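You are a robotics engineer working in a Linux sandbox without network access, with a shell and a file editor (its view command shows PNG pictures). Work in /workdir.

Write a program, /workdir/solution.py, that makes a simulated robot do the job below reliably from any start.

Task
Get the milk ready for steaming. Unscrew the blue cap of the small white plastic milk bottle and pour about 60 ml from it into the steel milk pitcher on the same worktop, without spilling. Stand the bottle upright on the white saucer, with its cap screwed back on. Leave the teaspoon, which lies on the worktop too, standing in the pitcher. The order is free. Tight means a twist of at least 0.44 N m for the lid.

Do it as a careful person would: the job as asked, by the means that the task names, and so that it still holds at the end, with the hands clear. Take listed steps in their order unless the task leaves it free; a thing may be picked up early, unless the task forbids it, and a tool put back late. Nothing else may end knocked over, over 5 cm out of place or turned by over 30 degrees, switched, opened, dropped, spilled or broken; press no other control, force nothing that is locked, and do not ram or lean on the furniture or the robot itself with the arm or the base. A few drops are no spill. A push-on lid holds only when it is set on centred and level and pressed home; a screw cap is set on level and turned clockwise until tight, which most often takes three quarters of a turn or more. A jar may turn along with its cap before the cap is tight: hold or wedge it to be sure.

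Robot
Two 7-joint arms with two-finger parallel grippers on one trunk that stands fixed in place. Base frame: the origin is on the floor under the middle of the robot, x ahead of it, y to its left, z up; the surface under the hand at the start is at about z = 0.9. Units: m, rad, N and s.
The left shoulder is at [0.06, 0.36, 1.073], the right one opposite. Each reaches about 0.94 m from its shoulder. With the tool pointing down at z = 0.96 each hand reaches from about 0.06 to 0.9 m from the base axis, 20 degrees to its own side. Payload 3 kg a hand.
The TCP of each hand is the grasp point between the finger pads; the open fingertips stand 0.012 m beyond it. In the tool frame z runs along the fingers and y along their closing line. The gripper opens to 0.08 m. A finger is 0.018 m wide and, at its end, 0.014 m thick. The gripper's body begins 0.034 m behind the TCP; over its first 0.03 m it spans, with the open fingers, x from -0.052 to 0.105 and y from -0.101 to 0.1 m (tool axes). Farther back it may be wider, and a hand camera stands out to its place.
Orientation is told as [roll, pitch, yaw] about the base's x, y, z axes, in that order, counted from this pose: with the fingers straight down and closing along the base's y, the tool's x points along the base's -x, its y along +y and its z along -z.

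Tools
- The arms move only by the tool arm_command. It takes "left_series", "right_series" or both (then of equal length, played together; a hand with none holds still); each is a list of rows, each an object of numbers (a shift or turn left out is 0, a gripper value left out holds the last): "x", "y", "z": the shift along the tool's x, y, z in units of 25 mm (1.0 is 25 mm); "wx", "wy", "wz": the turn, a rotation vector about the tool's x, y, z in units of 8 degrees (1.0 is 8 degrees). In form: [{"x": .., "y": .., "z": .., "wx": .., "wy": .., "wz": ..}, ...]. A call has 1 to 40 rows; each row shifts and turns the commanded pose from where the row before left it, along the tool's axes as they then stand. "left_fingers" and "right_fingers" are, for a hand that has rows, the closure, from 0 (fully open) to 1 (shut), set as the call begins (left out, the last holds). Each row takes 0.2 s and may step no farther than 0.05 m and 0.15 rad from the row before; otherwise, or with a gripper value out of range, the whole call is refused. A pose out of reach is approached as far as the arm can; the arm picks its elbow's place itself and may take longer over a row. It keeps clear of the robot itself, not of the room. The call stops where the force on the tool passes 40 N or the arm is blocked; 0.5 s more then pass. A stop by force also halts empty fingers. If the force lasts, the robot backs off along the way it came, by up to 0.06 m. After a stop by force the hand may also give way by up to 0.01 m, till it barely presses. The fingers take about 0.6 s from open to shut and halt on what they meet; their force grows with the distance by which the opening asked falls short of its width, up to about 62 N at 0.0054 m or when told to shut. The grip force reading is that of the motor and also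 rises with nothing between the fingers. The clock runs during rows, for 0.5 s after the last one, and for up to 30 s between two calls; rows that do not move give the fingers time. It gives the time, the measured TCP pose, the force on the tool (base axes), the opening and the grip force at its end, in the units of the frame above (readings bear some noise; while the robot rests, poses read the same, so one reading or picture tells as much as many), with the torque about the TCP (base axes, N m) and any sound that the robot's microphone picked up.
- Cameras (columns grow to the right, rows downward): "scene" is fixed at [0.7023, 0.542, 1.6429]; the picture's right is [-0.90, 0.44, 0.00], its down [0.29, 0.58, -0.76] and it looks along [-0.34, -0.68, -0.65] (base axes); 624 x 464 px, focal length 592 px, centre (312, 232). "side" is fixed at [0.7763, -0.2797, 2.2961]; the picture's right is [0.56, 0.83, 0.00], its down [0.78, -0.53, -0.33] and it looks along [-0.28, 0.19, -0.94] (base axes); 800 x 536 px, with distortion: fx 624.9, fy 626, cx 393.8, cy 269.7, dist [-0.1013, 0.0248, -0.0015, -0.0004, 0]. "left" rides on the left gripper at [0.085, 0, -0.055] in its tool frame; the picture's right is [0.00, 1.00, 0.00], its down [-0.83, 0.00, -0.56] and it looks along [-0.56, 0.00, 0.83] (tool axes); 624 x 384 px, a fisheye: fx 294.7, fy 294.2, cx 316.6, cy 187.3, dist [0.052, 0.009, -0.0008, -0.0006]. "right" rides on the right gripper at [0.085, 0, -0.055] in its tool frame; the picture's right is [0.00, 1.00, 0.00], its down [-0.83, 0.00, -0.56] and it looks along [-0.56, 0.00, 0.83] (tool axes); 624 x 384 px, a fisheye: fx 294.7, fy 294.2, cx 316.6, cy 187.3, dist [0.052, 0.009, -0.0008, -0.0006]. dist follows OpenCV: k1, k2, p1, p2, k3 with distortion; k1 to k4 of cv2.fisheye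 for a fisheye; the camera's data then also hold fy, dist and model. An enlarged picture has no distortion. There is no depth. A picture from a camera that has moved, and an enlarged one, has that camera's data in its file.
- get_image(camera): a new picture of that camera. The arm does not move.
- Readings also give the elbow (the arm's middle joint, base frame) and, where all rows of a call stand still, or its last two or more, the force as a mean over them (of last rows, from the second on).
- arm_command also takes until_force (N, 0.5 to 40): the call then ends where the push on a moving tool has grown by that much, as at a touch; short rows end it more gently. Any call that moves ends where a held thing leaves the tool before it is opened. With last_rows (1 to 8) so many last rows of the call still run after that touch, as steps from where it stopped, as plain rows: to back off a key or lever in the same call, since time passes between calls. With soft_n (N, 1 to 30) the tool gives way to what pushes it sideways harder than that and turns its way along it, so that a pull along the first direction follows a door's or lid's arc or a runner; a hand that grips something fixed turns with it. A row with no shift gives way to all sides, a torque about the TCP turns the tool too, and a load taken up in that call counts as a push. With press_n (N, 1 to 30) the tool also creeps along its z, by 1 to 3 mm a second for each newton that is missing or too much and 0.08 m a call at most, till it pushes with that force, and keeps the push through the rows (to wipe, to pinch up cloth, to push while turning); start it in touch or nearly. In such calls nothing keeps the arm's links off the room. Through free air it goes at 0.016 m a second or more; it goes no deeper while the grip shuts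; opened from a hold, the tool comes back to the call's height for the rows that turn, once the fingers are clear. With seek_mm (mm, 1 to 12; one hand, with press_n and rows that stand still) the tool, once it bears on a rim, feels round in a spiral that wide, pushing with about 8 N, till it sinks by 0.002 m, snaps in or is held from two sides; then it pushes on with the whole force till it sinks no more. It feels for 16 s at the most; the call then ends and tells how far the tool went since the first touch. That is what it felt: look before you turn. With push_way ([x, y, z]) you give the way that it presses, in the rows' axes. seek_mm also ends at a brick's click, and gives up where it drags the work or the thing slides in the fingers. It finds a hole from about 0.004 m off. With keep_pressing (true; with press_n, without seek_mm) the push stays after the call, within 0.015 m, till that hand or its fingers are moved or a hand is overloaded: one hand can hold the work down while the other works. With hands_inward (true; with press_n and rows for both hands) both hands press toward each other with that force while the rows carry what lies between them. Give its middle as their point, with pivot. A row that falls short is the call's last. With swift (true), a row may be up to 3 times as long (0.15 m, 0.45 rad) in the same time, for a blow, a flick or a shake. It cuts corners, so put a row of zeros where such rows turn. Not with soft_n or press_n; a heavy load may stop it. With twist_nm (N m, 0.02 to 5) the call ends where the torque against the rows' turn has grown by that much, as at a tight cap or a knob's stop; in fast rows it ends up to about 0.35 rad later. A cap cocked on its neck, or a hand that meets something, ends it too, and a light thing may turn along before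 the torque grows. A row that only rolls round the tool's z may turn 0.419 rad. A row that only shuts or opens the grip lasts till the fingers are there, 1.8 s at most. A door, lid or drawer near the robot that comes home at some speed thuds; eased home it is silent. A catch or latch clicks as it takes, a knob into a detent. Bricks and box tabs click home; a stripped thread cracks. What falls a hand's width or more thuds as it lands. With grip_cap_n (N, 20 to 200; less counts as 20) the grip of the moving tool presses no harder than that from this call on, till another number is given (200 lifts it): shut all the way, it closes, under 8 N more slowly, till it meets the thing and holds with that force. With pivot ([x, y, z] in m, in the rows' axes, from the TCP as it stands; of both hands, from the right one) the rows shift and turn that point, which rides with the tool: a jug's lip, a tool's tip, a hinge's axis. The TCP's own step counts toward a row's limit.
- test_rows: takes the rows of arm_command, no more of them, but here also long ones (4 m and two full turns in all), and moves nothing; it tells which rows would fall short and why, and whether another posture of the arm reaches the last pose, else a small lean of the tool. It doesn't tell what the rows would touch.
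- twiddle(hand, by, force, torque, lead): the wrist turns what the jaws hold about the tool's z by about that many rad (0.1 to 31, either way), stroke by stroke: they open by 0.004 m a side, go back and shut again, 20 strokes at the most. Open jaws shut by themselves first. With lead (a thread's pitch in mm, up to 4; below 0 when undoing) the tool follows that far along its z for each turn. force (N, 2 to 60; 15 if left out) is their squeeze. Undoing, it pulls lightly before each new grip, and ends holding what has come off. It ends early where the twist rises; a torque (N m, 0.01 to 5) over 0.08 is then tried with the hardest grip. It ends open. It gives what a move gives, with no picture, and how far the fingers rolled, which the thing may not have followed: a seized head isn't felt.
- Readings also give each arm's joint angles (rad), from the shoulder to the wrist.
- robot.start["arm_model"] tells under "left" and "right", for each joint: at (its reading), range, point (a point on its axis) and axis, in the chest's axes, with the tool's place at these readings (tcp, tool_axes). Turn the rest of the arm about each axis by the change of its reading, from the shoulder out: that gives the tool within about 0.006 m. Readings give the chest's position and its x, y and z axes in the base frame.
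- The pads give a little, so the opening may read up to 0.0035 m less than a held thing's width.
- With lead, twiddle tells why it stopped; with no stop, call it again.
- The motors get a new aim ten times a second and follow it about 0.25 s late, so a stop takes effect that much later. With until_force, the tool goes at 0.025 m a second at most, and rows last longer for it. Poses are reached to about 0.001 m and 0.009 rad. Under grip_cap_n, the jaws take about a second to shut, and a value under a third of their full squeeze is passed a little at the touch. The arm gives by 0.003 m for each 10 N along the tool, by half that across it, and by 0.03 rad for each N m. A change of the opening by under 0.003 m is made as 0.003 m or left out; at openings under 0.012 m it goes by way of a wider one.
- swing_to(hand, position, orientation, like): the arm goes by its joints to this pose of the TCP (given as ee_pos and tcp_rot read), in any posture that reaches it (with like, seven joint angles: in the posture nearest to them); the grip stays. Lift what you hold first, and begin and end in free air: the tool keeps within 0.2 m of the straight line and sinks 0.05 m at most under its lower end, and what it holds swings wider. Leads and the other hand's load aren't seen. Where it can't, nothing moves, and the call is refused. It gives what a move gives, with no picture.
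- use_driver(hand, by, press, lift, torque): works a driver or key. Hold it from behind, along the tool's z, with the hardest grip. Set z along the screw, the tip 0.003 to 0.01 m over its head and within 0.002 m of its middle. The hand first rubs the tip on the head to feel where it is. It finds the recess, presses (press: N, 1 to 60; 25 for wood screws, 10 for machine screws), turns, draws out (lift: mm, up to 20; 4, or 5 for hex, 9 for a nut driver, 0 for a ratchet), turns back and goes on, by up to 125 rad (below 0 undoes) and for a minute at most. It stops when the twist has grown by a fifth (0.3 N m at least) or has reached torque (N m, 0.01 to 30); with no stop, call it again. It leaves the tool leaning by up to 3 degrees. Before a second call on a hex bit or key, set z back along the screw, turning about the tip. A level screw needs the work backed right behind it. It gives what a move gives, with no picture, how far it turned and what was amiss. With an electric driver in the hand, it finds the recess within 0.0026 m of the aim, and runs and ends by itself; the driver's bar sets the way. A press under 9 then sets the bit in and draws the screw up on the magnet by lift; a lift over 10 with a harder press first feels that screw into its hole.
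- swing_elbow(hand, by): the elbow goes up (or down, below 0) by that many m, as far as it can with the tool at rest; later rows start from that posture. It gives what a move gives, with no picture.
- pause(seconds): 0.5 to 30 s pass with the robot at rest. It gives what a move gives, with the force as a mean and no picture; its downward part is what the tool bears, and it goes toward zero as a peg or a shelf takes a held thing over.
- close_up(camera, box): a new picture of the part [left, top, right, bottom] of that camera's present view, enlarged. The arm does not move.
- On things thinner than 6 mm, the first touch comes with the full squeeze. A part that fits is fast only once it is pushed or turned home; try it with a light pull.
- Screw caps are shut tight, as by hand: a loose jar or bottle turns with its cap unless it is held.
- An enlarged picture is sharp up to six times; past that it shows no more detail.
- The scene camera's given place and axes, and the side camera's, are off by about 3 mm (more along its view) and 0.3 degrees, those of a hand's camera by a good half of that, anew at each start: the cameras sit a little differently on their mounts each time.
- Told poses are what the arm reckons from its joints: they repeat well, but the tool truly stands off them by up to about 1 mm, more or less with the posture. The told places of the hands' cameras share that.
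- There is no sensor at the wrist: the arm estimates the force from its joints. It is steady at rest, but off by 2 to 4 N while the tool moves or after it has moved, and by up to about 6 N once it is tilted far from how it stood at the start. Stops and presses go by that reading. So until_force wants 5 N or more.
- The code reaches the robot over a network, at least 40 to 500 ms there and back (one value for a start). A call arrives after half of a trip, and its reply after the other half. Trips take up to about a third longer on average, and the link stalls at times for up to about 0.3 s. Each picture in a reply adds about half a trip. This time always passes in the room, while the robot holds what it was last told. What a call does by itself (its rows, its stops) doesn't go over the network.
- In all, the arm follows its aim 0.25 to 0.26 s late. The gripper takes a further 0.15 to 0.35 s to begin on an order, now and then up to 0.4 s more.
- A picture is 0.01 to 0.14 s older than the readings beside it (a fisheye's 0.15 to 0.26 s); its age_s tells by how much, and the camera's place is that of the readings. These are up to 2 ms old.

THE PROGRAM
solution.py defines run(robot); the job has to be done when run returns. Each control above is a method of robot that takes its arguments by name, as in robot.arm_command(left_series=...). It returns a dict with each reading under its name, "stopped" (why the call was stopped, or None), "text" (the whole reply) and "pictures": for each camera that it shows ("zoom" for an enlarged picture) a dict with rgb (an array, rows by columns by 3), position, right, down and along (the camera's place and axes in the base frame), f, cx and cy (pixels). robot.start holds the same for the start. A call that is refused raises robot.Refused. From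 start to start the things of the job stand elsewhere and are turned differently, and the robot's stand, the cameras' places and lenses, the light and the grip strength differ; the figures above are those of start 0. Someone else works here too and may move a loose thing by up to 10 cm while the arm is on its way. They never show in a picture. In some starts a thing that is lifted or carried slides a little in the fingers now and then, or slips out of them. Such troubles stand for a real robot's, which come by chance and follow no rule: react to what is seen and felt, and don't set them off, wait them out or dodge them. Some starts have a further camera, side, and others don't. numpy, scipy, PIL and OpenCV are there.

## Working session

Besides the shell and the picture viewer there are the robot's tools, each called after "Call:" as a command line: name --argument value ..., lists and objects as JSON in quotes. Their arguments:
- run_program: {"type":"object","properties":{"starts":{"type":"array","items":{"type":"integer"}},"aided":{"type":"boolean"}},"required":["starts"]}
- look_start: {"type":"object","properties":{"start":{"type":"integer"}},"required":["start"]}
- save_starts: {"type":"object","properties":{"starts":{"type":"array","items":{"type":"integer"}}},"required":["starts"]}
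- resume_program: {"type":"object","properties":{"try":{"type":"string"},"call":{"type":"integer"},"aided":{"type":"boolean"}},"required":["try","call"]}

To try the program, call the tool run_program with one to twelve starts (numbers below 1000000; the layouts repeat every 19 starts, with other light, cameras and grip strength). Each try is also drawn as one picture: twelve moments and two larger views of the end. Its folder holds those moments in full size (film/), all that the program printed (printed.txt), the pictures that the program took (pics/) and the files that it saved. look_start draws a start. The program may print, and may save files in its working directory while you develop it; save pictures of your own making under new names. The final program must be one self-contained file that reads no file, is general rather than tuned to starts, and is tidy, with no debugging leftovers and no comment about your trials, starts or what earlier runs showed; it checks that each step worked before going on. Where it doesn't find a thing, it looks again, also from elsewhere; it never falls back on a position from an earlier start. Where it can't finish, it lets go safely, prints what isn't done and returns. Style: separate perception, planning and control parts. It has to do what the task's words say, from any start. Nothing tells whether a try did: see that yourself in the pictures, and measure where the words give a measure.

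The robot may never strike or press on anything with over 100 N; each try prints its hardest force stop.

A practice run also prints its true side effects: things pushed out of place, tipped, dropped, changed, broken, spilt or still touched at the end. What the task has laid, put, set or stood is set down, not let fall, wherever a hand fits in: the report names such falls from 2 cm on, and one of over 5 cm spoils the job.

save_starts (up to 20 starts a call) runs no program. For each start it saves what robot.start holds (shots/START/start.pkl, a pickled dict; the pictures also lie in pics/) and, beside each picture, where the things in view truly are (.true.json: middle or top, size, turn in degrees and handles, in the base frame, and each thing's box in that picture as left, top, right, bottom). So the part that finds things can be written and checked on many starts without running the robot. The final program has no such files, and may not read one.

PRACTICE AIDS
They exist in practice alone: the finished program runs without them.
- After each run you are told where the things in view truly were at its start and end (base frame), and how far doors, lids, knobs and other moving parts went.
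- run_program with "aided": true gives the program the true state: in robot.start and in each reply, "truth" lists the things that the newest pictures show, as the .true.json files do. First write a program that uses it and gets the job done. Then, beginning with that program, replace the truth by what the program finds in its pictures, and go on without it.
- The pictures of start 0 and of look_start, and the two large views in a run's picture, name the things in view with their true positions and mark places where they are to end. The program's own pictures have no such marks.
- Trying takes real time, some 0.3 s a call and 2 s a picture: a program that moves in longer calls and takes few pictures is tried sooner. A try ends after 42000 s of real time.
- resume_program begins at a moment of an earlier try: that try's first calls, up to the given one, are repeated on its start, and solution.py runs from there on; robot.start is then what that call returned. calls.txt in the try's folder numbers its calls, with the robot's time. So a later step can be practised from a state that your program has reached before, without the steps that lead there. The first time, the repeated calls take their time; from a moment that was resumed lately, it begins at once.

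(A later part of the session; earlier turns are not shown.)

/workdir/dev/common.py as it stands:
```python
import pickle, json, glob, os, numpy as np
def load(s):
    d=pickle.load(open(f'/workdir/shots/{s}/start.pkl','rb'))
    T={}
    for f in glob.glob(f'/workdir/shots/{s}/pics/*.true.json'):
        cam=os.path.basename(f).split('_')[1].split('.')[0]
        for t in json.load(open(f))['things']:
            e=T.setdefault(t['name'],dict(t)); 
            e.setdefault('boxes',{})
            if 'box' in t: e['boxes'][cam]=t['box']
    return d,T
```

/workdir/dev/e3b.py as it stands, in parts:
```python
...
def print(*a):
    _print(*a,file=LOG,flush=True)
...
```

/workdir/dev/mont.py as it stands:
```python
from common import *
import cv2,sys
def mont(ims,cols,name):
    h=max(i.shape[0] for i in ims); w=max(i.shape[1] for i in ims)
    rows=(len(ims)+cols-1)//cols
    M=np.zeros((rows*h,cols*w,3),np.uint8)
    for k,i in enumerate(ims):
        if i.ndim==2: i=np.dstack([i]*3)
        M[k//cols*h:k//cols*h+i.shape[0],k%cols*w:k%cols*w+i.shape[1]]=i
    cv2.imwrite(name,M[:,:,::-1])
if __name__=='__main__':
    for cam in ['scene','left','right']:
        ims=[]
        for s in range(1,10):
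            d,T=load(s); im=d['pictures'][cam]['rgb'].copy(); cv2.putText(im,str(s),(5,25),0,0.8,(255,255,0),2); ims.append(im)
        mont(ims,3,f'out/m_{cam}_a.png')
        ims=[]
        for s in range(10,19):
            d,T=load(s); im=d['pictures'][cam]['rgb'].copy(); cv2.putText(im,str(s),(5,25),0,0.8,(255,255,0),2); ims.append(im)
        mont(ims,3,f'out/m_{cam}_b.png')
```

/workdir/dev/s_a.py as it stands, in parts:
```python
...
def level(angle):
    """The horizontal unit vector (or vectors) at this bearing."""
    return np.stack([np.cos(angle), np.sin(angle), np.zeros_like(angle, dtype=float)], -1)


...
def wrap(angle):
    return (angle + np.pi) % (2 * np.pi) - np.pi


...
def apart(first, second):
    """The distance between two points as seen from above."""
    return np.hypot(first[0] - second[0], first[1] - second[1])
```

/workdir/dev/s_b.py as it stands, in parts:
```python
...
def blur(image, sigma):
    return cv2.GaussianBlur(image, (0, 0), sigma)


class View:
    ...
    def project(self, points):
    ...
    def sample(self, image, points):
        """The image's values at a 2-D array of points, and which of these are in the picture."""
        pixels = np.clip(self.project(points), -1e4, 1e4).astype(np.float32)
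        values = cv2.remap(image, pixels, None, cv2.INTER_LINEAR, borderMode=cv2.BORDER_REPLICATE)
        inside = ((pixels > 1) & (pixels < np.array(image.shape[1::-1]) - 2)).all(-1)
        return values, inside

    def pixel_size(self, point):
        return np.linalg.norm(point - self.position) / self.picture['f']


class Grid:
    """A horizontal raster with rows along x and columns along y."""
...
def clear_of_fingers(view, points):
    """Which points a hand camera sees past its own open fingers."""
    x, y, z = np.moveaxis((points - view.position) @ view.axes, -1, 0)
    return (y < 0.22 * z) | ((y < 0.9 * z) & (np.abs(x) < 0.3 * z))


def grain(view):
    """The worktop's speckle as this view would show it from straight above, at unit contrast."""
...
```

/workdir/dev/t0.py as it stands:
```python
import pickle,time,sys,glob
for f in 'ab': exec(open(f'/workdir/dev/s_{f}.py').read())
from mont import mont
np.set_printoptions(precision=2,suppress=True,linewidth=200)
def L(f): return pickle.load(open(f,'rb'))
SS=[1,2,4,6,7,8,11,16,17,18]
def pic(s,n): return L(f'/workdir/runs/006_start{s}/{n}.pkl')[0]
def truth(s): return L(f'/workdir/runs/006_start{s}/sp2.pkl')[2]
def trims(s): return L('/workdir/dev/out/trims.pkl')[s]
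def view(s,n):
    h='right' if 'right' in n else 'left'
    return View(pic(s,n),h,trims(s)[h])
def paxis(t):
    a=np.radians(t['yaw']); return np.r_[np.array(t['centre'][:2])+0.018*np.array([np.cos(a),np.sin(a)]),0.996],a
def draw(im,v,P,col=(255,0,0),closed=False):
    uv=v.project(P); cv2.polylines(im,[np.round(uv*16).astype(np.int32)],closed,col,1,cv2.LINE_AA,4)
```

View /workdir/dev/out/a.png

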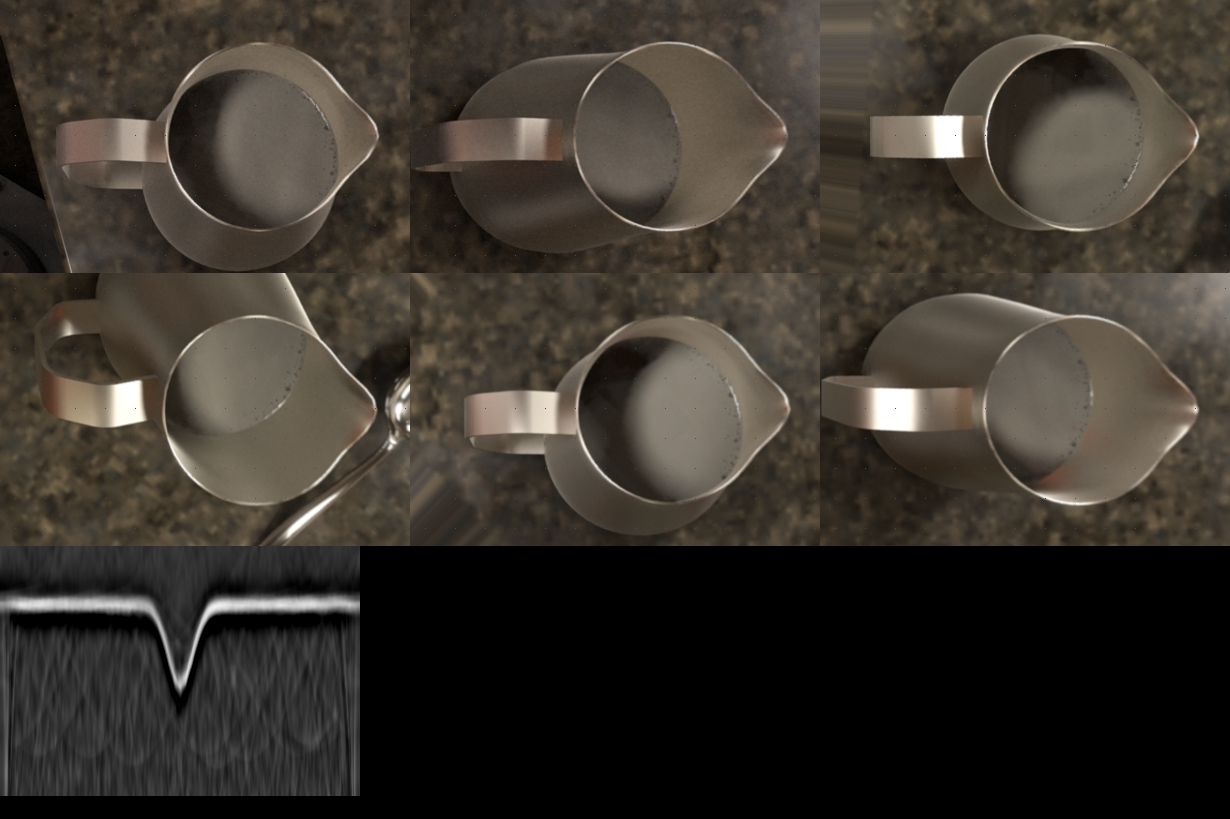

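```bash
cd /workdir/dev; sed -i 's/0.018\*np.array(\[np.cos(a),np.sin(a)\]),0.996/0.0165*np.array([np.cos(a),np.sin(a)]),0.997/' t0.py; cat > s_c.py <<'E'
def edge_field(image, sigma, floor):
    """Edge directions as doubled angles, of length near 1 where an edge outdoes the usual texture."""
    smooth = blur(image, sigma)
    down, across = np.gradient(smooth)
    power = down ** 2 + across ** 2
    usual = np.median(power[power > 1e-9]) if (power > 1e-9).any() else 1.0
    return np.dstack([across ** 2 - down ** 2, 2 * across * down]) / (power + floor * usual)[..., None]


class Outline:
    """The edges that a thing shows from above, in its own frame, in parts that must all be seen."""

    def __init__(self, *parts, symmetric=False):
        self.symmetric = symmetric
        self.parts = [(np.concatenate(lines), np.concatenate([np.gradient(line, axis=0) for line in lines]))
                      for lines in parts]

    def placed(self, poses):
        """Points and tangents of each part at each of these (x, y, z, yaw)."""
        turns = Rotation.from_rotvec(poses[:, 3:] * Z).as_matrix().transpose(0, 2, 1)
        return [(points @ turns + poses[:, None, :3], tangents @ turns) for points, tangents in self.parts]


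def ring(radius, z, start=-np.pi, end=np.pi, count=90):
    angles = np.linspace(start, end, count, endpoint=False)
    return level(angles) * np.reshape(radius(angles) if callable(radius) else radius, (-1, 1)) + z * Z


def rim_radius(angle):
    return np.interp(np.degrees(np.abs(angle)), [0, 5, 10, 15, 20, 25, 32],
                     [0.0388, 0.0382, 0.0366, 0.0346, 0.033, 0.032, 0.0309])


def spoon_height(along):
    return np.interp(along, [-0.07, -0.055, -0.04, 0.018, 0.07], [0.002, 0.002, 0.0035, 0.013, 0.0105])


def spoon_edges(start, end, count):
    along = np.linspace(start, end, count)
    half = np.where(along < 0.026, np.interp(along, [-0.06, -0.03, 0.018], [0.0042, 0.0037, 0.0018]),
                    0.0141 * np.sqrt(np.clip(1 - ((along - 0.0487) / 0.0217) ** 2, 0, 1)))
    return [np.stack([along, side * half, spoon_height(along)], -1) for side in (1, -1)]


CAP_RADIUS, CAP_HEIGHT, CAP_TOP = 0.021, 0.016, 0.156
RIM_RADIUS, RIM_HEIGHT = 0.031, 0.097
SAUCER_RADIUS, SAUCER_WELL = 0.06, 0.008
OUTLINES = {
    'bottle': Outline([ring(CAP_RADIUS - 0.0005, CAP_TOP)], symmetric=True),
    'saucer': Outline([ring(SAUCER_RADIUS, 0.017)], symmetric=True),
    'pitcher': Outline([ring(rim_radius, RIM_HEIGHT, 0.5, 2 * np.pi - 0.5)],
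                       [ring(rim_radius, RIM_HEIGHT, -0.5, 0.5, 30)]),
    'spoon': Outline(spoon_edges(-0.066, -0.026, 20), spoon_edges(-0.024, 0.018, 20),
                     spoon_edges(0.029, 0.069, 24)),
}


def blend(scores):
    """One score from those of a thing's parts; the weakest part counts most."""
    return 0.5 * (np.mean(scores, 0) + np.min(scores, 0))


def colour_fit(name, view, points):
    """From 0 to 1: how well the view's colours at these points suit the thing's top."""
    if name == 'bottle':
        return np.clip(view.sample(view.blue, points)[0] / 0.2, 0, 1)
    if name == 'saucer':
        return np.clip((view.sample(view.grey, points)[0] - np.percentile(view.grey, 30)) / 0.6, 0, 1)
    return np.ones(points.shape[:-1], np.float32)


def search(name, views, low, high, count=4, step=0.00125):
    """The likeliest places (x, y, z, yaw) of a thing standing on the worktop between two corners."""
    outline, grid = OUTLINES[name], Grid(np.subtract(low[:2], 0.07), np.add(high[:2], 0.07), step)
    parts = outline.parts[:1] if name == 'pitcher' else outline.parts
    fields = []
    for points, _ in parts:
        plane = grid.points(TABLE + points[:, 2].mean())
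        total, weights, colour = 0, 0.5, 0
        for view in views:
            flat, seen = view.sample(view.grey, plane)
            weight = seen * clear_of_fingers(view, plane) * np.minimum(
                1, step * view.picture['f'] / np.linalg.norm(plane - view.position, axis=-1)) ** 2
            total = total + edge_field(flat * seen, 0.7, 4.0) * weight[..., None]
            colour = colour + colour_fit(name, view, plane) * weight
            weights = weights + weight
        fields.append(blur((total / weights[..., None]).astype(np.float32), 1.0))
    half = int(0.072 / step)
    best, yaws = np.full(grid.shape, -1.0), np.zeros(grid.shape)
    for yaw in np.arange(-np.pi, np.pi, np.pi / 36) if name == 'spoon' else [0.0]:
        scores = []
        for field, (points, tangents) in zip(fields, outline.placed(np.array([[0, 0, 0, yaw]]))):
            if name == 'pitcher':
                points, tangents = OUTLINES['saucer'].placed(np.zeros((1, 4)))[0]
                points = points * RIM_RADIUS / SAUCER_RADIUS
            cells = tuple(np.rint(points[0, :, :2].T / step).astype(int) + half)
            doubled = 2 * np.arctan2(tangents[0, :, 0], tangents[0, :, 1])
            kernel = np.zeros((2 * half + 1, 2 * half + 1, 2), np.float32)
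            np.add.at(kernel, cells, -np.stack([np.cos(doubled), np.sin(doubled)], -1) / len(doubled))
            scores.append(sum(cv2.filter2D(field[..., k], -1, kernel[..., k]) for k in (0, 1)))
        score = blend(scores)
        yaws[score > best] = yaw
        best = np.maximum(best, score)
    if outline.symmetric:
        best *= blur((colour / weights).astype(np.float32), 0.01 / step) ** 2
    best[((grid.xy < low[:2]) | (grid.xy > high[:2])).any(-1)] = -1
    places = []
    for _ in range(count):
        cell = np.unravel_index(best.argmax(), best.shape)
        places.append(np.r_[grid.xy[cell], TABLE, yaws[cell], best[cell]])
        best[np.linalg.norm(grid.xy - grid.xy[cell], axis=-1) < 0.04] = -1
    return places


E
sed -i "s/for f in 'ab'/for f in 'abc'/" t0.py
cat >> t0.py <<'E'
def tplace(s,name):
    T=truth(s)
    if name=='pitcher': P,a=paxis(T['milk pitcher']); return np.r_[P[:2],.9,a]
    t=T[dict(bottle='lid',saucer='saucer',spoon='teaspoon')[name]]; return np.r_[t['centre'][:2],.9,np.radians(t['yaw'])]
E
cat > t3.py <<'E'
from t0 import *
for name in OUTLINES:
  for kind in sys.argv[1]:
    o=[]
    for s in SS:
        V=[view(s,f'{c}{k}{h}') for k in range(3) for h in HANDS for c in dict(s='s',z='z',b='sz')[kind]]
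        t=time.time(); C=search(name,V,(0.28,-0.45),(1.0,0.35)); t=time.time()-t; P=tplace(s,name)
        good=[i for i,c in enumerate(C) if apart(c,P)<0.015]
        o.append(f"{s}:#{good[0] if good else '-'} {C[good[0]][4] if good else 0:.2f}/{max(c[4] for i,c in enumerate(C) if i not in good):.2f}"+(f" {apart(C[good[0]],P)*1e3:.0f}mm" if good else '')+(f" {np.degrees(wrap(C[good[0]][3]-P[3])):.0f}d" if good and name=='spoon' else ''))
    print(name,kind,round(t,1),' | '.join(o))
E
python3 t3.py sz
```

```text
bottle s 0.7 1:#0 0.36/0.00 2mm | 2:#0 0.27/0.00 1mm | 4:#0 0.27/0.00 1mm | 6:#0 0.32/0.00 1mm | 7:#0 0.38/0.01 1mm | 8:#0 0.24/0.01 0mm | 11:#0 0.37/0.00 1mm | 16:#0 0.32/0.00 1mm | 17:#0 0.30/0.01 2mm | 18:#0 0.32/0.00 0mm
bottle z 0.7 1:#0 0.21/0.00 2mm | 2:#0 0.12/0.00 1mm | 4:#0 0.14/0.00 1mm | 6:#0 0.12/0.00 1mm | 7:#0 0.20/0.00 1mm | 8:#0 0.12/0.00 1mm | 11:#0 0.20/0.00 1mm | 16:#0 0.18/0.00 1mm | 17:#0 0.06/0.00 9mm | 18:#0 0.20/0.00 0mm
saucer s 0.8 1:#0 0.56/0.07 3mm | 2:#0 0.56/0.07 2mm | 4:#0 0.59/0.08 0mm | 6:#0 0.52/0.06 2mm | 7:#0 0.48/0.06 1mm | 8:#0 0.53/0.07 3mm | 11:#0 0.50/0.07 2mm | 16:#0 0.57/0.08 1mm | 17:#0 0.56/0.07 1mm | 18:#0 0.49/0.07 2mm
saucer z 0.6 1:#0 0.49/0.07 3mm | 2:#0 0.50/0.07 1mm | 4:#0 0.56/0.07 0mm | 6:#0 0.43/0.06 1mm | 7:#0 0.40/0.09 1mm | 8:#0 0.46/0.06 3mm | 11:#0 0.39/0.07 3mm | 16:#0 0.51/0.09 1mm | 17:#0 0.52/0.06 1mm | 18:#0 0.43/0.07 2mm
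pitcher s 0.6 1:#0 0.43/0.21 2mm | 2:#0 0.43/0.23 1mm | 4:#0 0.45/0.23 2mm | 6:#0 0.35/0.21 1mm | 7:#0 0.40/0.20 1mm | 8:#0 0.41/0.21 1mm | 11:#0 0.36/0.21 2mm | 16:#0 0.33/0.18 1mm | 17:#0 0.35/0.19 2mm | 18:#0 0.38/0.19 1mm
pitcher z 0.5 1:#0 0.40/0.18 3mm | 2:#0 0.44/0.26 2mm | 4:#0 0.42/0.26 2mm | 6:#0 0.38/0.22 1mm | 7:#0 0.37/0.21 1mm | 8:#0 0.40/0.25 1mm | 11:#0 0.32/0.22 1mm | 16:#0 0.37/0.21 1mm | 17:#0 0.35/0.20 3mm | 18:#0 0.35/0.18 0mm
spoon s 11.4 1:#0 0.28/0.25 2mm -2d | 2:#- 0.00/0.27 | 4:#2 0.28/0.32 3mm -1d | 6:#0 0.23/0.18 5mm -1d | 7:#0 0.29/0.25 2mm -0d | 8:#- 0.00/0.26 | 11:#- 0.00/0.27 | 16:#- 0.00/0.29 | 17:#0 0.37/0.26 1mm -3d | 18:#0 0.29/0.27 1mm -0d
spoon z 10.6 1:#1 0.28/0.28 1mm -2d | 2:#1 0.26/0.28 4mm -0d | 4:#1 0.32/0.34 4mm -1d | 6:#0 0.26/0.18 3mm -1d | 7:#0 0.27/0.25 2mm -0d | 8:#0 0.29/0.28 5mm 3d | 11:#1 0.29/0.29 3mm -1d | 16:#0 0.26/0.25 4mm -0d | 17:#0 0.41/0.27 3mm 2d | 18:#0 0.34/0.28 3mm -0d
```

```bash
cd /workdir/dev; cat > t4.py <<'E'
from t0 import *
ims=[]
grid=Grid((.3,-.2),(1.0,.4),0.001)
for s in (2,8,11,16):
    V=[view(s,f'z{k}{h}') for k in range(3) for h in HANDS]
    plane=grid.points(.908); tot=0;W=.5;I=0; E=0
    for v in V:
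        flat,seen=v.sample(v.grey,plane); w=seen*clear_of_fingers(v,plane)*np.minimum(1,.0007*v.picture['f']/np.linalg.norm(plane-v.position,axis=-1))**4
        hp=(blur(v.grey,.7)-blur(v.grey,1.6))**2; hp=blur(hp,1.5); hp=hp/np.median(hp)
        E=E+np.log1p(v.sample(hp,plane)[0])*w; I=I+flat*w; W=W+w
    ims+=[np.clip(np.exp(I/np.maximum(W-.5,1e-3))*1.5,0,255).astype(np.uint8)[::-1,::-1],np.clip(E/np.maximum(W-.5,1e-3)*70,0,255).astype(np.uint8)[::-1,::-1]]
mont([cv2.resize(i,None,fx=.7,fy=.7,interpolation=cv2.INTER_AREA) for i in ims],4,'out/a.png')
E
python3 t4.py
```

```text
(no output)
```

View /workdir/dev/out/a.png

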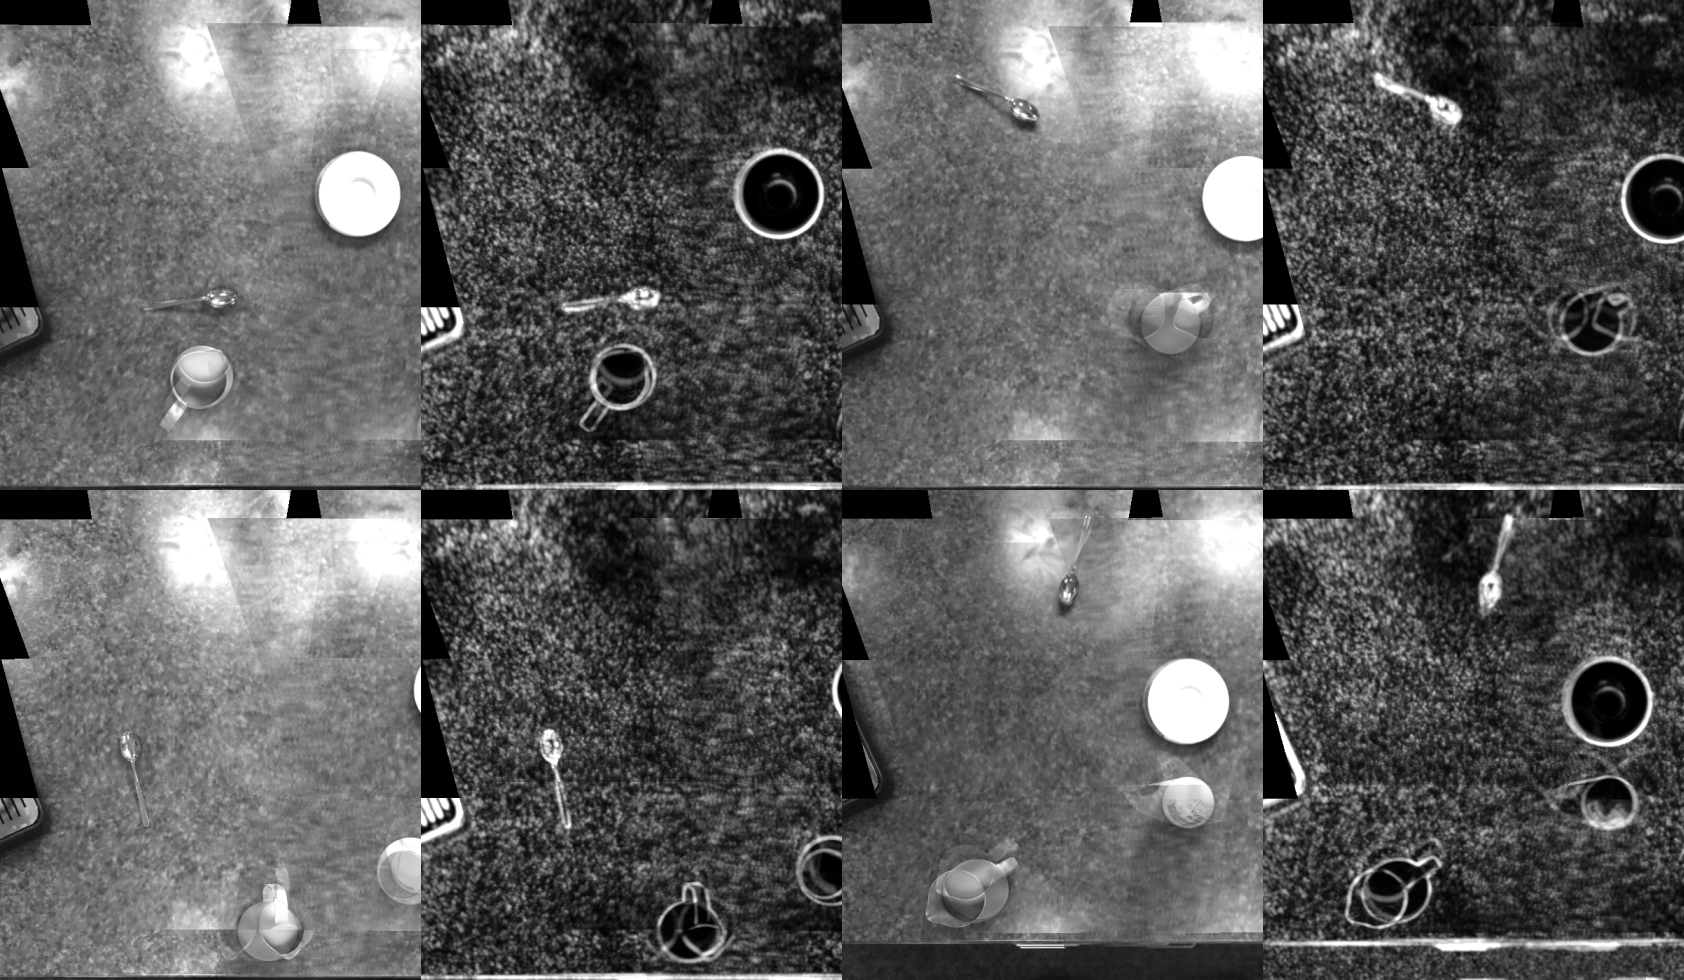

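```bash
cd /workdir/dev; cat > s_c.py <<'E'
CAP_RADIUS, CAP_HEIGHT, CAP_TOP = 0.021, 0.016, 0.156
RIM_RADIUS, RIM_HEIGHT = 0.031, 0.097
SAUCER_RADIUS, SAUCER_HEIGHT = 0.06, 0.017
ROUND_TOPS = {'bottle': (CAP_RADIUS, CAP_TOP), 'pitcher': (RIM_RADIUS, RIM_HEIGHT),
              'saucer': (SAUCER_RADIUS, SAUCER_HEIGHT)}


def ring(radius, z, angles=np.linspace(-np.pi, np.pi, 90, endpoint=False)):
    return level(angles) * np.reshape(radius, (-1, 1)) + z * Z


def rim(start, end, count):
    """A stretch of the pitcher's rim; the spout is at angle 0."""
    angles = np.linspace(start, end, count)
    return ring(np.interp(np.degrees(np.abs(wrap(angles))), [0, 5, 10, 15, 20, 25, 32],
                          [0.0388, 0.0382, 0.0366, 0.0346, 0.033, 0.032, 0.0309]), RIM_HEIGHT, angles)


def spoon_height(along):
    """How high a lying spoon is, so far from its middle toward the bowl."""
    return np.interp(along, [-0.07, -0.055, -0.04, 0.018, 0.07], [0.002, 0.002, 0.0035, 0.013, 0.0105])


def spoon_half_width(along):
    return np.maximum(np.interp(along, [-0.06, -0.03, 0.018], [0.0042, 0.0037, 0.0018]),
                      0.0141 * np.sqrt(np.clip(1 - ((along - 0.0487) / 0.0217) ** 2, 0, 1)))


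def spoon_edges(start, end, count):
    along = np.linspace(start, end, count)
    return [np.stack([along, side * spoon_half_width(along), spoon_height(along)], -1) for side in (1, -1)]


# The edges that each thing shows, in its own frame, grouped in parts that must all be seen.
OUTLINES = {
    'bottle': [[ring(CAP_RADIUS - 0.0003, CAP_TOP - 0.0003)]],
    'saucer': [[ring(SAUCER_RADIUS, SAUCER_HEIGHT)]],
    'pitcher': [[rim(0.5, 2 * np.pi - 0.5, 90)], [rim(-0.5, 0.5, 30)]],
    'spoon': [spoon_edges(-0.066, -0.026, 20), spoon_edges(-0.024, 0.018, 20), spoon_edges(0.029, 0.069, 24)],
}


def edge_field(image, sigma):
    """Edge directions as doubled angles, of length near 1 where an edge outdoes the usual texture."""
    down, across = np.gradient(blur(image, sigma))
    power = down ** 2 + across ** 2
    usual = np.median(np.r_[power[power > 1e-9], 1e-9])
    field = np.dstack([across ** 2 - down ** 2, 2 * across * down]) / (power + 4 * usual)[..., None]
    return field.astype(np.float32)


def fine_detail(view):
    """Contrast finer than the worktop's speckle, as polished steel shows it."""
    power = blur((blur(view.grey, 0.7) - blur(view.grey, 1.6)) ** 2, 1.5)
    return np.log1p(power / (np.median(power) + 1e-9))


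def colour_fit(name, view):
    """From 0 to 1 for each pixel: how well its colour suits the thing's top."""
    if name == 'bottle':
        return np.clip(view.blue / 0.2, 0, 1)
    if name == 'saucer':
        return np.clip((view.grey - np.float32(np.percentile(view.grey, 20))) / 0.6, 0, 1)
    return np.ones_like(view.grey)


def mosaic(views, plane, feature, sharpness):
    """The mean of a feature over the views that see each point, the closest views counting most."""
    total, weights = 0, 1e-3
    for view in views:
        reach = np.linalg.norm(plane - view.position, axis=-1)
        seen = view.sample(view.grey, plane)[1] & clear_of_fingers(view, plane)
        weight = (seen * (0.001 * view.picture['f'] / reach) ** sharpness)[..., None]
        total, weights = total + np.atleast_3d(feature(view)) * weight, weights + weight
    return (total / weights).astype(np.float32)


def round_top_score(name, views, grid):
    radius, height = ROUND_TOPS[name]
    plane = grid.points(TABLE + height)
    field = mosaic(views, plane, lambda view: edge_field(view.sample(view.grey, plane)[0], 0.7), 2)
    colour = mosaic(views, plane, lambda view: view.sample(colour_fit(name, view), plane)[0], 2)
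    cells = np.arange(-int(radius / grid.step) - 4, int(radius / grid.step) + 5)
    offset = cells[None] + 1j * cells[:, None]
    band = np.exp(-0.5 * (np.abs(offset) - radius / grid.step) ** 2)
    kernel = band / band.sum() * np.exp(2j * np.angle(offset))
    edges = cv2.filter2D(field[..., 0], -1, kernel.real) + cv2.filter2D(field[..., 1], -1, kernel.imag)
    return edges * blur(colour, 0.4 * radius / grid.step) ** 2, np.zeros(grid.shape)


def spoon_score(views, grid):
    """A spoon is a shiny bowl and a shiny handle with plain worktop around them."""
    plane = grid.points(TABLE + 0.008)
    detail = mosaic(views, plane, lambda view: view.sample(fine_detail(view), plane)[0], 4)[..., 0]
    across, along = np.meshgrid(*[np.arange(-0.09, 0.0901, grid.step)] * 2)
    yaws = np.arange(-np.pi, np.pi, np.pi / 36)
    scores = []
    for yaw in yaws:
        u, v = along * np.cos(yaw) + across * np.sin(yaw), across * np.cos(yaw) - along * np.sin(yaw)
        outside = np.maximum(np.abs(v) - spoon_half_width(u), np.abs(u) - 0.07)
        masks = [(outside < 0) & (u > 0.028), (outside < 0.001) & (u < 0.028),
                 (outside > 0.008) & (outside < 0.018)]
        bowl, handle, around = [cv2.filter2D(detail, -1, mask / mask.sum()) for mask in masks]
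        scores.append(np.minimum(bowl - around, 2 * (handle - around)))
    return np.max(scores, 0), yaws[np.argmax(scores, 0)]


def search(name, views, low, high, count=4):
    """The likeliest places (x, y, z, yaw) of a thing on the worktop between two corners."""
    grid = Grid(np.subtract(low[:2], 0.09), np.add(high[:2], 0.09), 0.002 if name == 'spoon' else 0.00125)
    score, yaws = spoon_score(views, grid) if name == 'spoon' else round_top_score(name, views, grid)
    score[((grid.xy < low[:2]) | (grid.xy > high[:2])).any(-1)] = -1
    places = []
    for _ in range(count):
        cell = np.unravel_index(score.argmax(), score.shape)
        places.append(np.r_[grid.xy[cell], TABLE, yaws[cell], score[cell]])
        score[np.linalg.norm(grid.xy - grid.xy[cell], axis=-1) < 0.04] = -1
    return places


def edge_support(view, field, lines, turns, origins):
    """For each pose of these lines, how well the picture's edges run along them."""
    points = np.concatenate(lines) @ turns.transpose(0, 2, 1) + origins[:, None]
    tangents = np.concatenate([np.gradient(line, axis=0) for line in lines]) @ turns.transpose(0, 2, 1)
    way = view.project(points + 0.1 * tangents) - view.project(points)
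    doubled = 2 * np.arctan2(way[..., 1], way[..., 0])
    edges, inside = view.sample(field, points)
    return np.mean(-(edges[..., 0] * np.cos(doubled) + edges[..., 1] * np.sin(doubled)) * inside, 1)


def refine(name, view, place):
    """The place near this one at which a thing's outline fits a close view, and how well (0 to 1)."""
    field = edge_field(view.grey, 0.8)
    pixel = view.pixel_size(place[:3] + Z * OUTLINES[name][0][0][0, 2])

    def fit(places, tolerance, parts=OUTLINES[name]):
        turns = Rotation.from_rotvec(places[:, 3:] * Z).as_matrix()
        soft = blur(field, max(tolerance / pixel, 0.8))
        scores = [edge_support(view, soft, lines, turns, places[:, :3]) for lines in parts]
        return 0.5 * (np.mean(scores, 0) + np.min(scores, 0))

    for step, reach in (0.001, 7), (0.0005, 3), (0.0002, 3):
        shifts = np.arange(-reach, reach + 1) * step
        swings = np.arange(-5, 6) * step / 0.05 if name == 'spoon' else [0]
        places = place[:4] + np.array(list(itertools.product(shifts, shifts, [0], swings)))
        place = places[fit(places, 0.6 * step, OUTLINES[name][:1 if name == 'pitcher' else None]).argmax()]
    if name == 'pitcher':
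        places = place + np.outer(np.radians(np.arange(360)), [0, 0, 0, 1])
        place = places[fit(places, 0.0004).argmax()]
    colour = view.sample(colour_fit(name, view), 0.6 * (OUTLINES[name][0][0] * [1, 1, 1 / 0.6])[None] + place[:3])[0]
    return place, fit(place[None], 0)[0] * colour.mean()


E
cat > t5.py <<'E'
from t0 import *
rng=np.random.default_rng(0)
for name,pre in dict(bottle='cap',pitcher='pit',spoon='sp').items():
    o=[];bad=[]
    for s in SS:
        P=tplace(s,name); r=[]
        for k in range(3):
            v=view(s,f'{pre}{k}'); g=P+np.r_[rng.uniform(-.004,.004,2),0,rng.uniform(-.06,.06)]
            t=time.time(); p,sc=refine(name,v,g); t=time.time()-t
            r.append(f"{sc:.2f} {(p[0]-P[0])*1e3:+.1f},{(p[1]-P[1])*1e3:+.1f}"+(f" {np.degrees(wrap(p[3]-P[3])):+.0f}" if name!='bottle' else ''))
            for j in range(2): bad.append(refine(name,v,P+np.r_[level(rng.uniform(0,7))[:2]*rng.uniform(.015,.04),0,rng.uniform(-3,3)*j])[1])
        print(name,s,' | '.join(r))
    print('bad',np.sort(bad)[-6:],t)
E
sed -i 's/for name in OUTLINES:/for name in sys.argv[2:] or OUTLINES:/' t3.py; python3 t3.py szb spoon;  python3 t3.py s bottle pitcher saucer; python3 t5.py
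```

```text
spoon s 3.3 1:#0 1.62/1.34 1mm -2d | 2:#0 1.51/1.41 2mm -0d | 4:#0 1.71/1.25 4mm -1d | 6:#0 1.57/1.27 2mm -1d | 7:#0 1.88/1.51 2mm -0d | 8:#0 2.15/1.43 4mm 3d | 11:#- 0.00/1.43 | 16:#0 2.23/1.70 7mm -0d | 17:#0 1.72/1.29 3mm -3d | 18:#2 1.34/1.53 3mm 5d
spoon z 3.3 1:#0 1.83/1.42 1mm -2d | 2:#0 2.01/1.47 2mm -0d | 4:#0 2.06/1.69 4mm -1d | 6:#0 2.04/1.42 1mm -1d | 7:#0 2.26/1.64 1mm -0d | 8:#0 2.33/1.39 4mm 3d | 11:#0 1.91/1.50 4mm -1d | 16:#0 2.42/2.16 7mm -0d | 17:#0 2.16/1.52 4mm -3d | 18:#0 1.83/1.48 2mm -0d
spoon b 3.9 1:#0 1.79/1.39 1mm -2d | 2:#0 1.92/1.44 2mm -0d | 4:#0 2.02/1.23 4mm -1d | 6:#0 1.96/1.03 1mm -1d | 7:#0 2.20/1.46 1mm -0d | 8:#0 2.30/1.39 4mm 3d | 11:#0 1.83/1.47 4mm -1d | 16:#0 2.39/2.05 7mm -0d | 17:#0 2.07/1.38 3mm -3d | 18:#0 1.76/1.47 2mm -0d
bottle s 1.6 1:#0 0.64/0.00 1mm | 2:#0 0.72/0.00 0mm | 4:#0 0.70/0.00 1mm | 6:#0 0.70/0.00 2mm | 7:#0 0.67/0.02 2mm | 8:#0 0.68/0.01 2mm | 11:#0 0.67/0.01 1mm | 16:#0 0.68/0.00 1mm | 17:#0 0.66/0.05 2mm | 18:#0 0.61/0.00 1mm
pitcher s 1.5 1:#0 0.59/0.28 2mm | 2:#0 0.54/0.35 1mm | 4:#0 0.58/0.33 2mm | 6:#0 0.45/0.30 1mm | 7:#0 0.51/0.27 1mm | 8:#0 0.50/0.31 1mm | 11:#0 0.52/0.31 2mm | 16:#0 0.46/0.28 1mm | 17:#0 0.46/0.28 2mm | 18:#0 0.51/0.29 1mm
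saucer s 1.4 1:#0 0.84/0.14 3mm | 2:#0 0.82/0.13 2mm | 4:#0 0.85/0.14 0mm | 6:#0 0.81/0.12 2mm | 7:#0 0.79/0.10 1mm | 8:#0 0.81/0.13 3mm | 11:#0 0.78/0.17 2mm | 16:#0 0.82/0.13 1mm | 17:#0 0.81/0.13 1mm | 18:#0 0.78/0.13 2mm
bottle 1 0.75 +0.8,+1.7 | 0.85 +0.8,+2.0 | 0.75 +0.6,+1.1
bottle 2 0.85 +1.8,-1.5 | 0.85 +1.7,-1.4 | 0.82 +1.4,-1.7
bottle 4 0.82 +1.9,-1.3 | 0.83 +1.8,-1.3 | 0.85 +1.7,-1.9
bottle 6 0.71 +0.4,-1.3 | 0.65 +0.2,-0.6 | 0.79 -0.1,-2.0
bottle 7 0.80 +3.1,-1.3 | 0.77 +2.3,-0.1 | 0.82 +2.3,-1.4
bottle 8 0.79 -1.0,+0.0 | 0.76 -0.7,+0.3 | 0.78 -0.3,+0.2
bottle 11 0.79 +0.1,-0.2 | 0.85 -0.0,+0.7 | 0.82 -0.1,-1.2
bottle 16 0.80 -0.1,-1.2 | 0.82 +0.6,-0.3 | 0.79 +0.3,-1.5
bottle 17 0.80 +2.5,+0.6 | 0.76 +2.8,+1.5 | 0.88 +2.7,-0.4
bottle 18 0.75 -0.1,-0.8 | 0.76 -0.0,-0.1 | 0.81 -0.2,-1.4
bad [0.09 0.1  0.12 0.14 0.16 0.32] 0.022584915161132812
pitcher 1 0.78 +1.2,+1.5 +1 | 0.72 +0.6,+2.2 -0 | 0.60 +0.1,+0.3 +2
pitcher 2 0.74 +1.2,-0.0 -2 | 0.76 +1.0,+1.3 -1 | 0.71 +1.0,+0.3 -3
pitcher 4 0.84 +2.1,-1.2 -0 | 0.74 +0.9,-0.2 -0 | 0.68 +1.9,-1.5 -0
pitcher 6 0.70 +0.0,-1.0 -2 | 0.63 -0.2,-0.1 +1 | 0.69 +0.6,-1.6 +1
pitcher 7 0.79 +1.9,-0.1 +1 | 0.60 +1.2,+0.6 -1 | 0.72 +1.5,+0.1 -2
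pitcher 8 0.75 +0.6,+0.4 -1 | 0.61 -0.1,+1.2 -2 | 0.77 +0.4,-0.2 +0
pitcher 11 0.70 +0.1,-0.3 +2 | 0.80 +0.1,+0.8 +1 | 0.67 +0.2,-1.2 +0
pitcher 16 0.71 +0.7,-1.0 -1 | 0.54 +0.5,-0.8 -1 | 0.75 +0.7,-1.1 -1
pitcher 17 0.71 +2.5,+1.1 +1 | 0.60 +1.9,+2.2 -5 | 0.78 +2.6,+1.2 +2
pitcher 18 0.73 -0.5,-0.3 -3 | 0.75 -1.1,+0.1 +3 | 0.59 -0.8,-0.2 +0
bad [0.26 0.27 0.27 0.35 0.36 0.47] 0.02576470375061035
spoon 1 0.60 +0.1,+0.0 -0 | 0.46 +0.2,+1.9 +0 | 0.62 +0.4,-0.5 -0
spoon 2 0.60 +0.1,+2.5 +0 | 0.52 -0.1,+3.3 +0 | 0.48 +2.4,-1.3 +4
spoon 4 0.60 +3.2,-3.5 +0 | 0.60 +2.5,-2.8 +1 | 0.63 +2.8,-2.9 +0
spoon 6 0.52 -3.6,-0.1 +0 | 0.47 +0.5,+0.2 +1 | 0.43 -3.5,-0.4 +0
spoon 7 0.50 +1.3,-1.4 -1 | 0.51 +1.4,-0.4 -2 | 0.71 +0.3,-2.0 -0
spoon 8 0.56 -1.0,+2.9 -1 | 0.65 +0.7,+4.0 -1 | 0.65 -0.9,+3.1 -1
spoon 11 0.58 -3.3,-0.3 -0 | 0.51 -4.7,-0.1 -1 | 0.44 -3.7,-0.4 -0
spoon 16 0.64 +1.8,-0.7 +1 | 0.66 +1.3,-0.4 +1 | 0.77 +1.4,-0.5 +0
spoon 17 0.63 +2.1,-1.2 -1 | 0.64 +2.2,-0.8 +1 | 0.66 +2.4,-1.3 +0
spoon 18 0.54 -2.8,-1.6 +0 | 0.58 -3.0,-1.4 -0 | 0.50 -2.2,-1.1 -0
bad [0.27 0.29 0.29 0.32 0.33 0.33] 0.09266066551208496
```

```bash
cd /workdir/dev; cat > t6.py <<'E'
from t0 import *
from common import load
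P=np.array([[*load(s)[0]['left_ee_pos'],*load(s)[0]['right_ee_pos'],*load(s)[0]['left_tcp_rot'],*load(s)[0]['chest position']] for s in range(19)]); print(P.min(0),P.max(0),sep='\n')
def bare(views):
    grains=[grain(v) for v in views]; energy=[blur(g*g,6)+0.1 for g in grains]
    agree=[blur(grains[i]*grains[j],6)/np.sqrt(energy[i]*energy[j]) for i,j in itertools.combinations(range(len(views)),2) if np.linalg.norm(views[i].position-views[j].position)>0.1]
    return np.sort(agree,0)
ims=[]
for s in (2,7,17,18,4,16):
    A=bare([view(s,f's{k}{h}') for k in range(3) for h in HANDS])
    m=(A[-1]<0.5).astype(np.uint8); k=lambda n: cv2.getStructuringElement(cv2.MORPH_ELLIPSE,(n,n))
    m2=cv2.morphologyEx(cv2.morphologyEx(m,cv2.MORPH_CLOSE,k(25)),cv2.MORPH_OPEN,k(19))
    im=np.dstack([np.clip(A[-1]*255,0,255)]*3).astype(np.uint8); im[...,0][m2>0]=255
    ims.append(cv2.resize(im[::-1,::-1],None,fx=.6,fy=.6,interpolation=cv2.INTER_AREA))
mont(ims,3,'out/a.png')
E
python3 t6.py; grep -h -m3 -i "test_rows" -A2 ../runs/003_start12/calls.txt; grep -rh -i "fall short\|would" ../runs/00[2-5]*/printed.txt | head -5 | cut -c1-600
```

```text
[ 0.46  0.06  1.23  0.39 -0.37  1.25  0.   -0.   -0.   -0.   -0.    1.07]
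[ 0.63  0.34  1.33  0.57 -0.15  1.33  0.    0.01  0.    0.    0.    1.07]
{'stopped': None, 'text': 'left hand would fall short: row 1 (row 1: the arm is stretched; short by 0.462 m and 0.0 rad; no clear posture reaches the last pose from here)', 'left hand would fall short': 'row 1 (row 1: the arm is stretched; short by 0.462 m and 0.0 rad; no clear posture reaches the last pose from here)', 'truth': [{'name': 'milk bottle', 'centre': [0.46, -0.156, 0.976], 'size': [0.072, 0.072, 0.153], 'yaw': -157.0, 'tilt': 0, 'foot_top_z': [0.9, 1.053]}, {'name': 'milk pitcher', 'centre': [0.346, -0.008, 0.948], 'size': [0.118, 0.083, 0.097], 'yaw': -156.0, 'tilt': 0, 'foot_top
```

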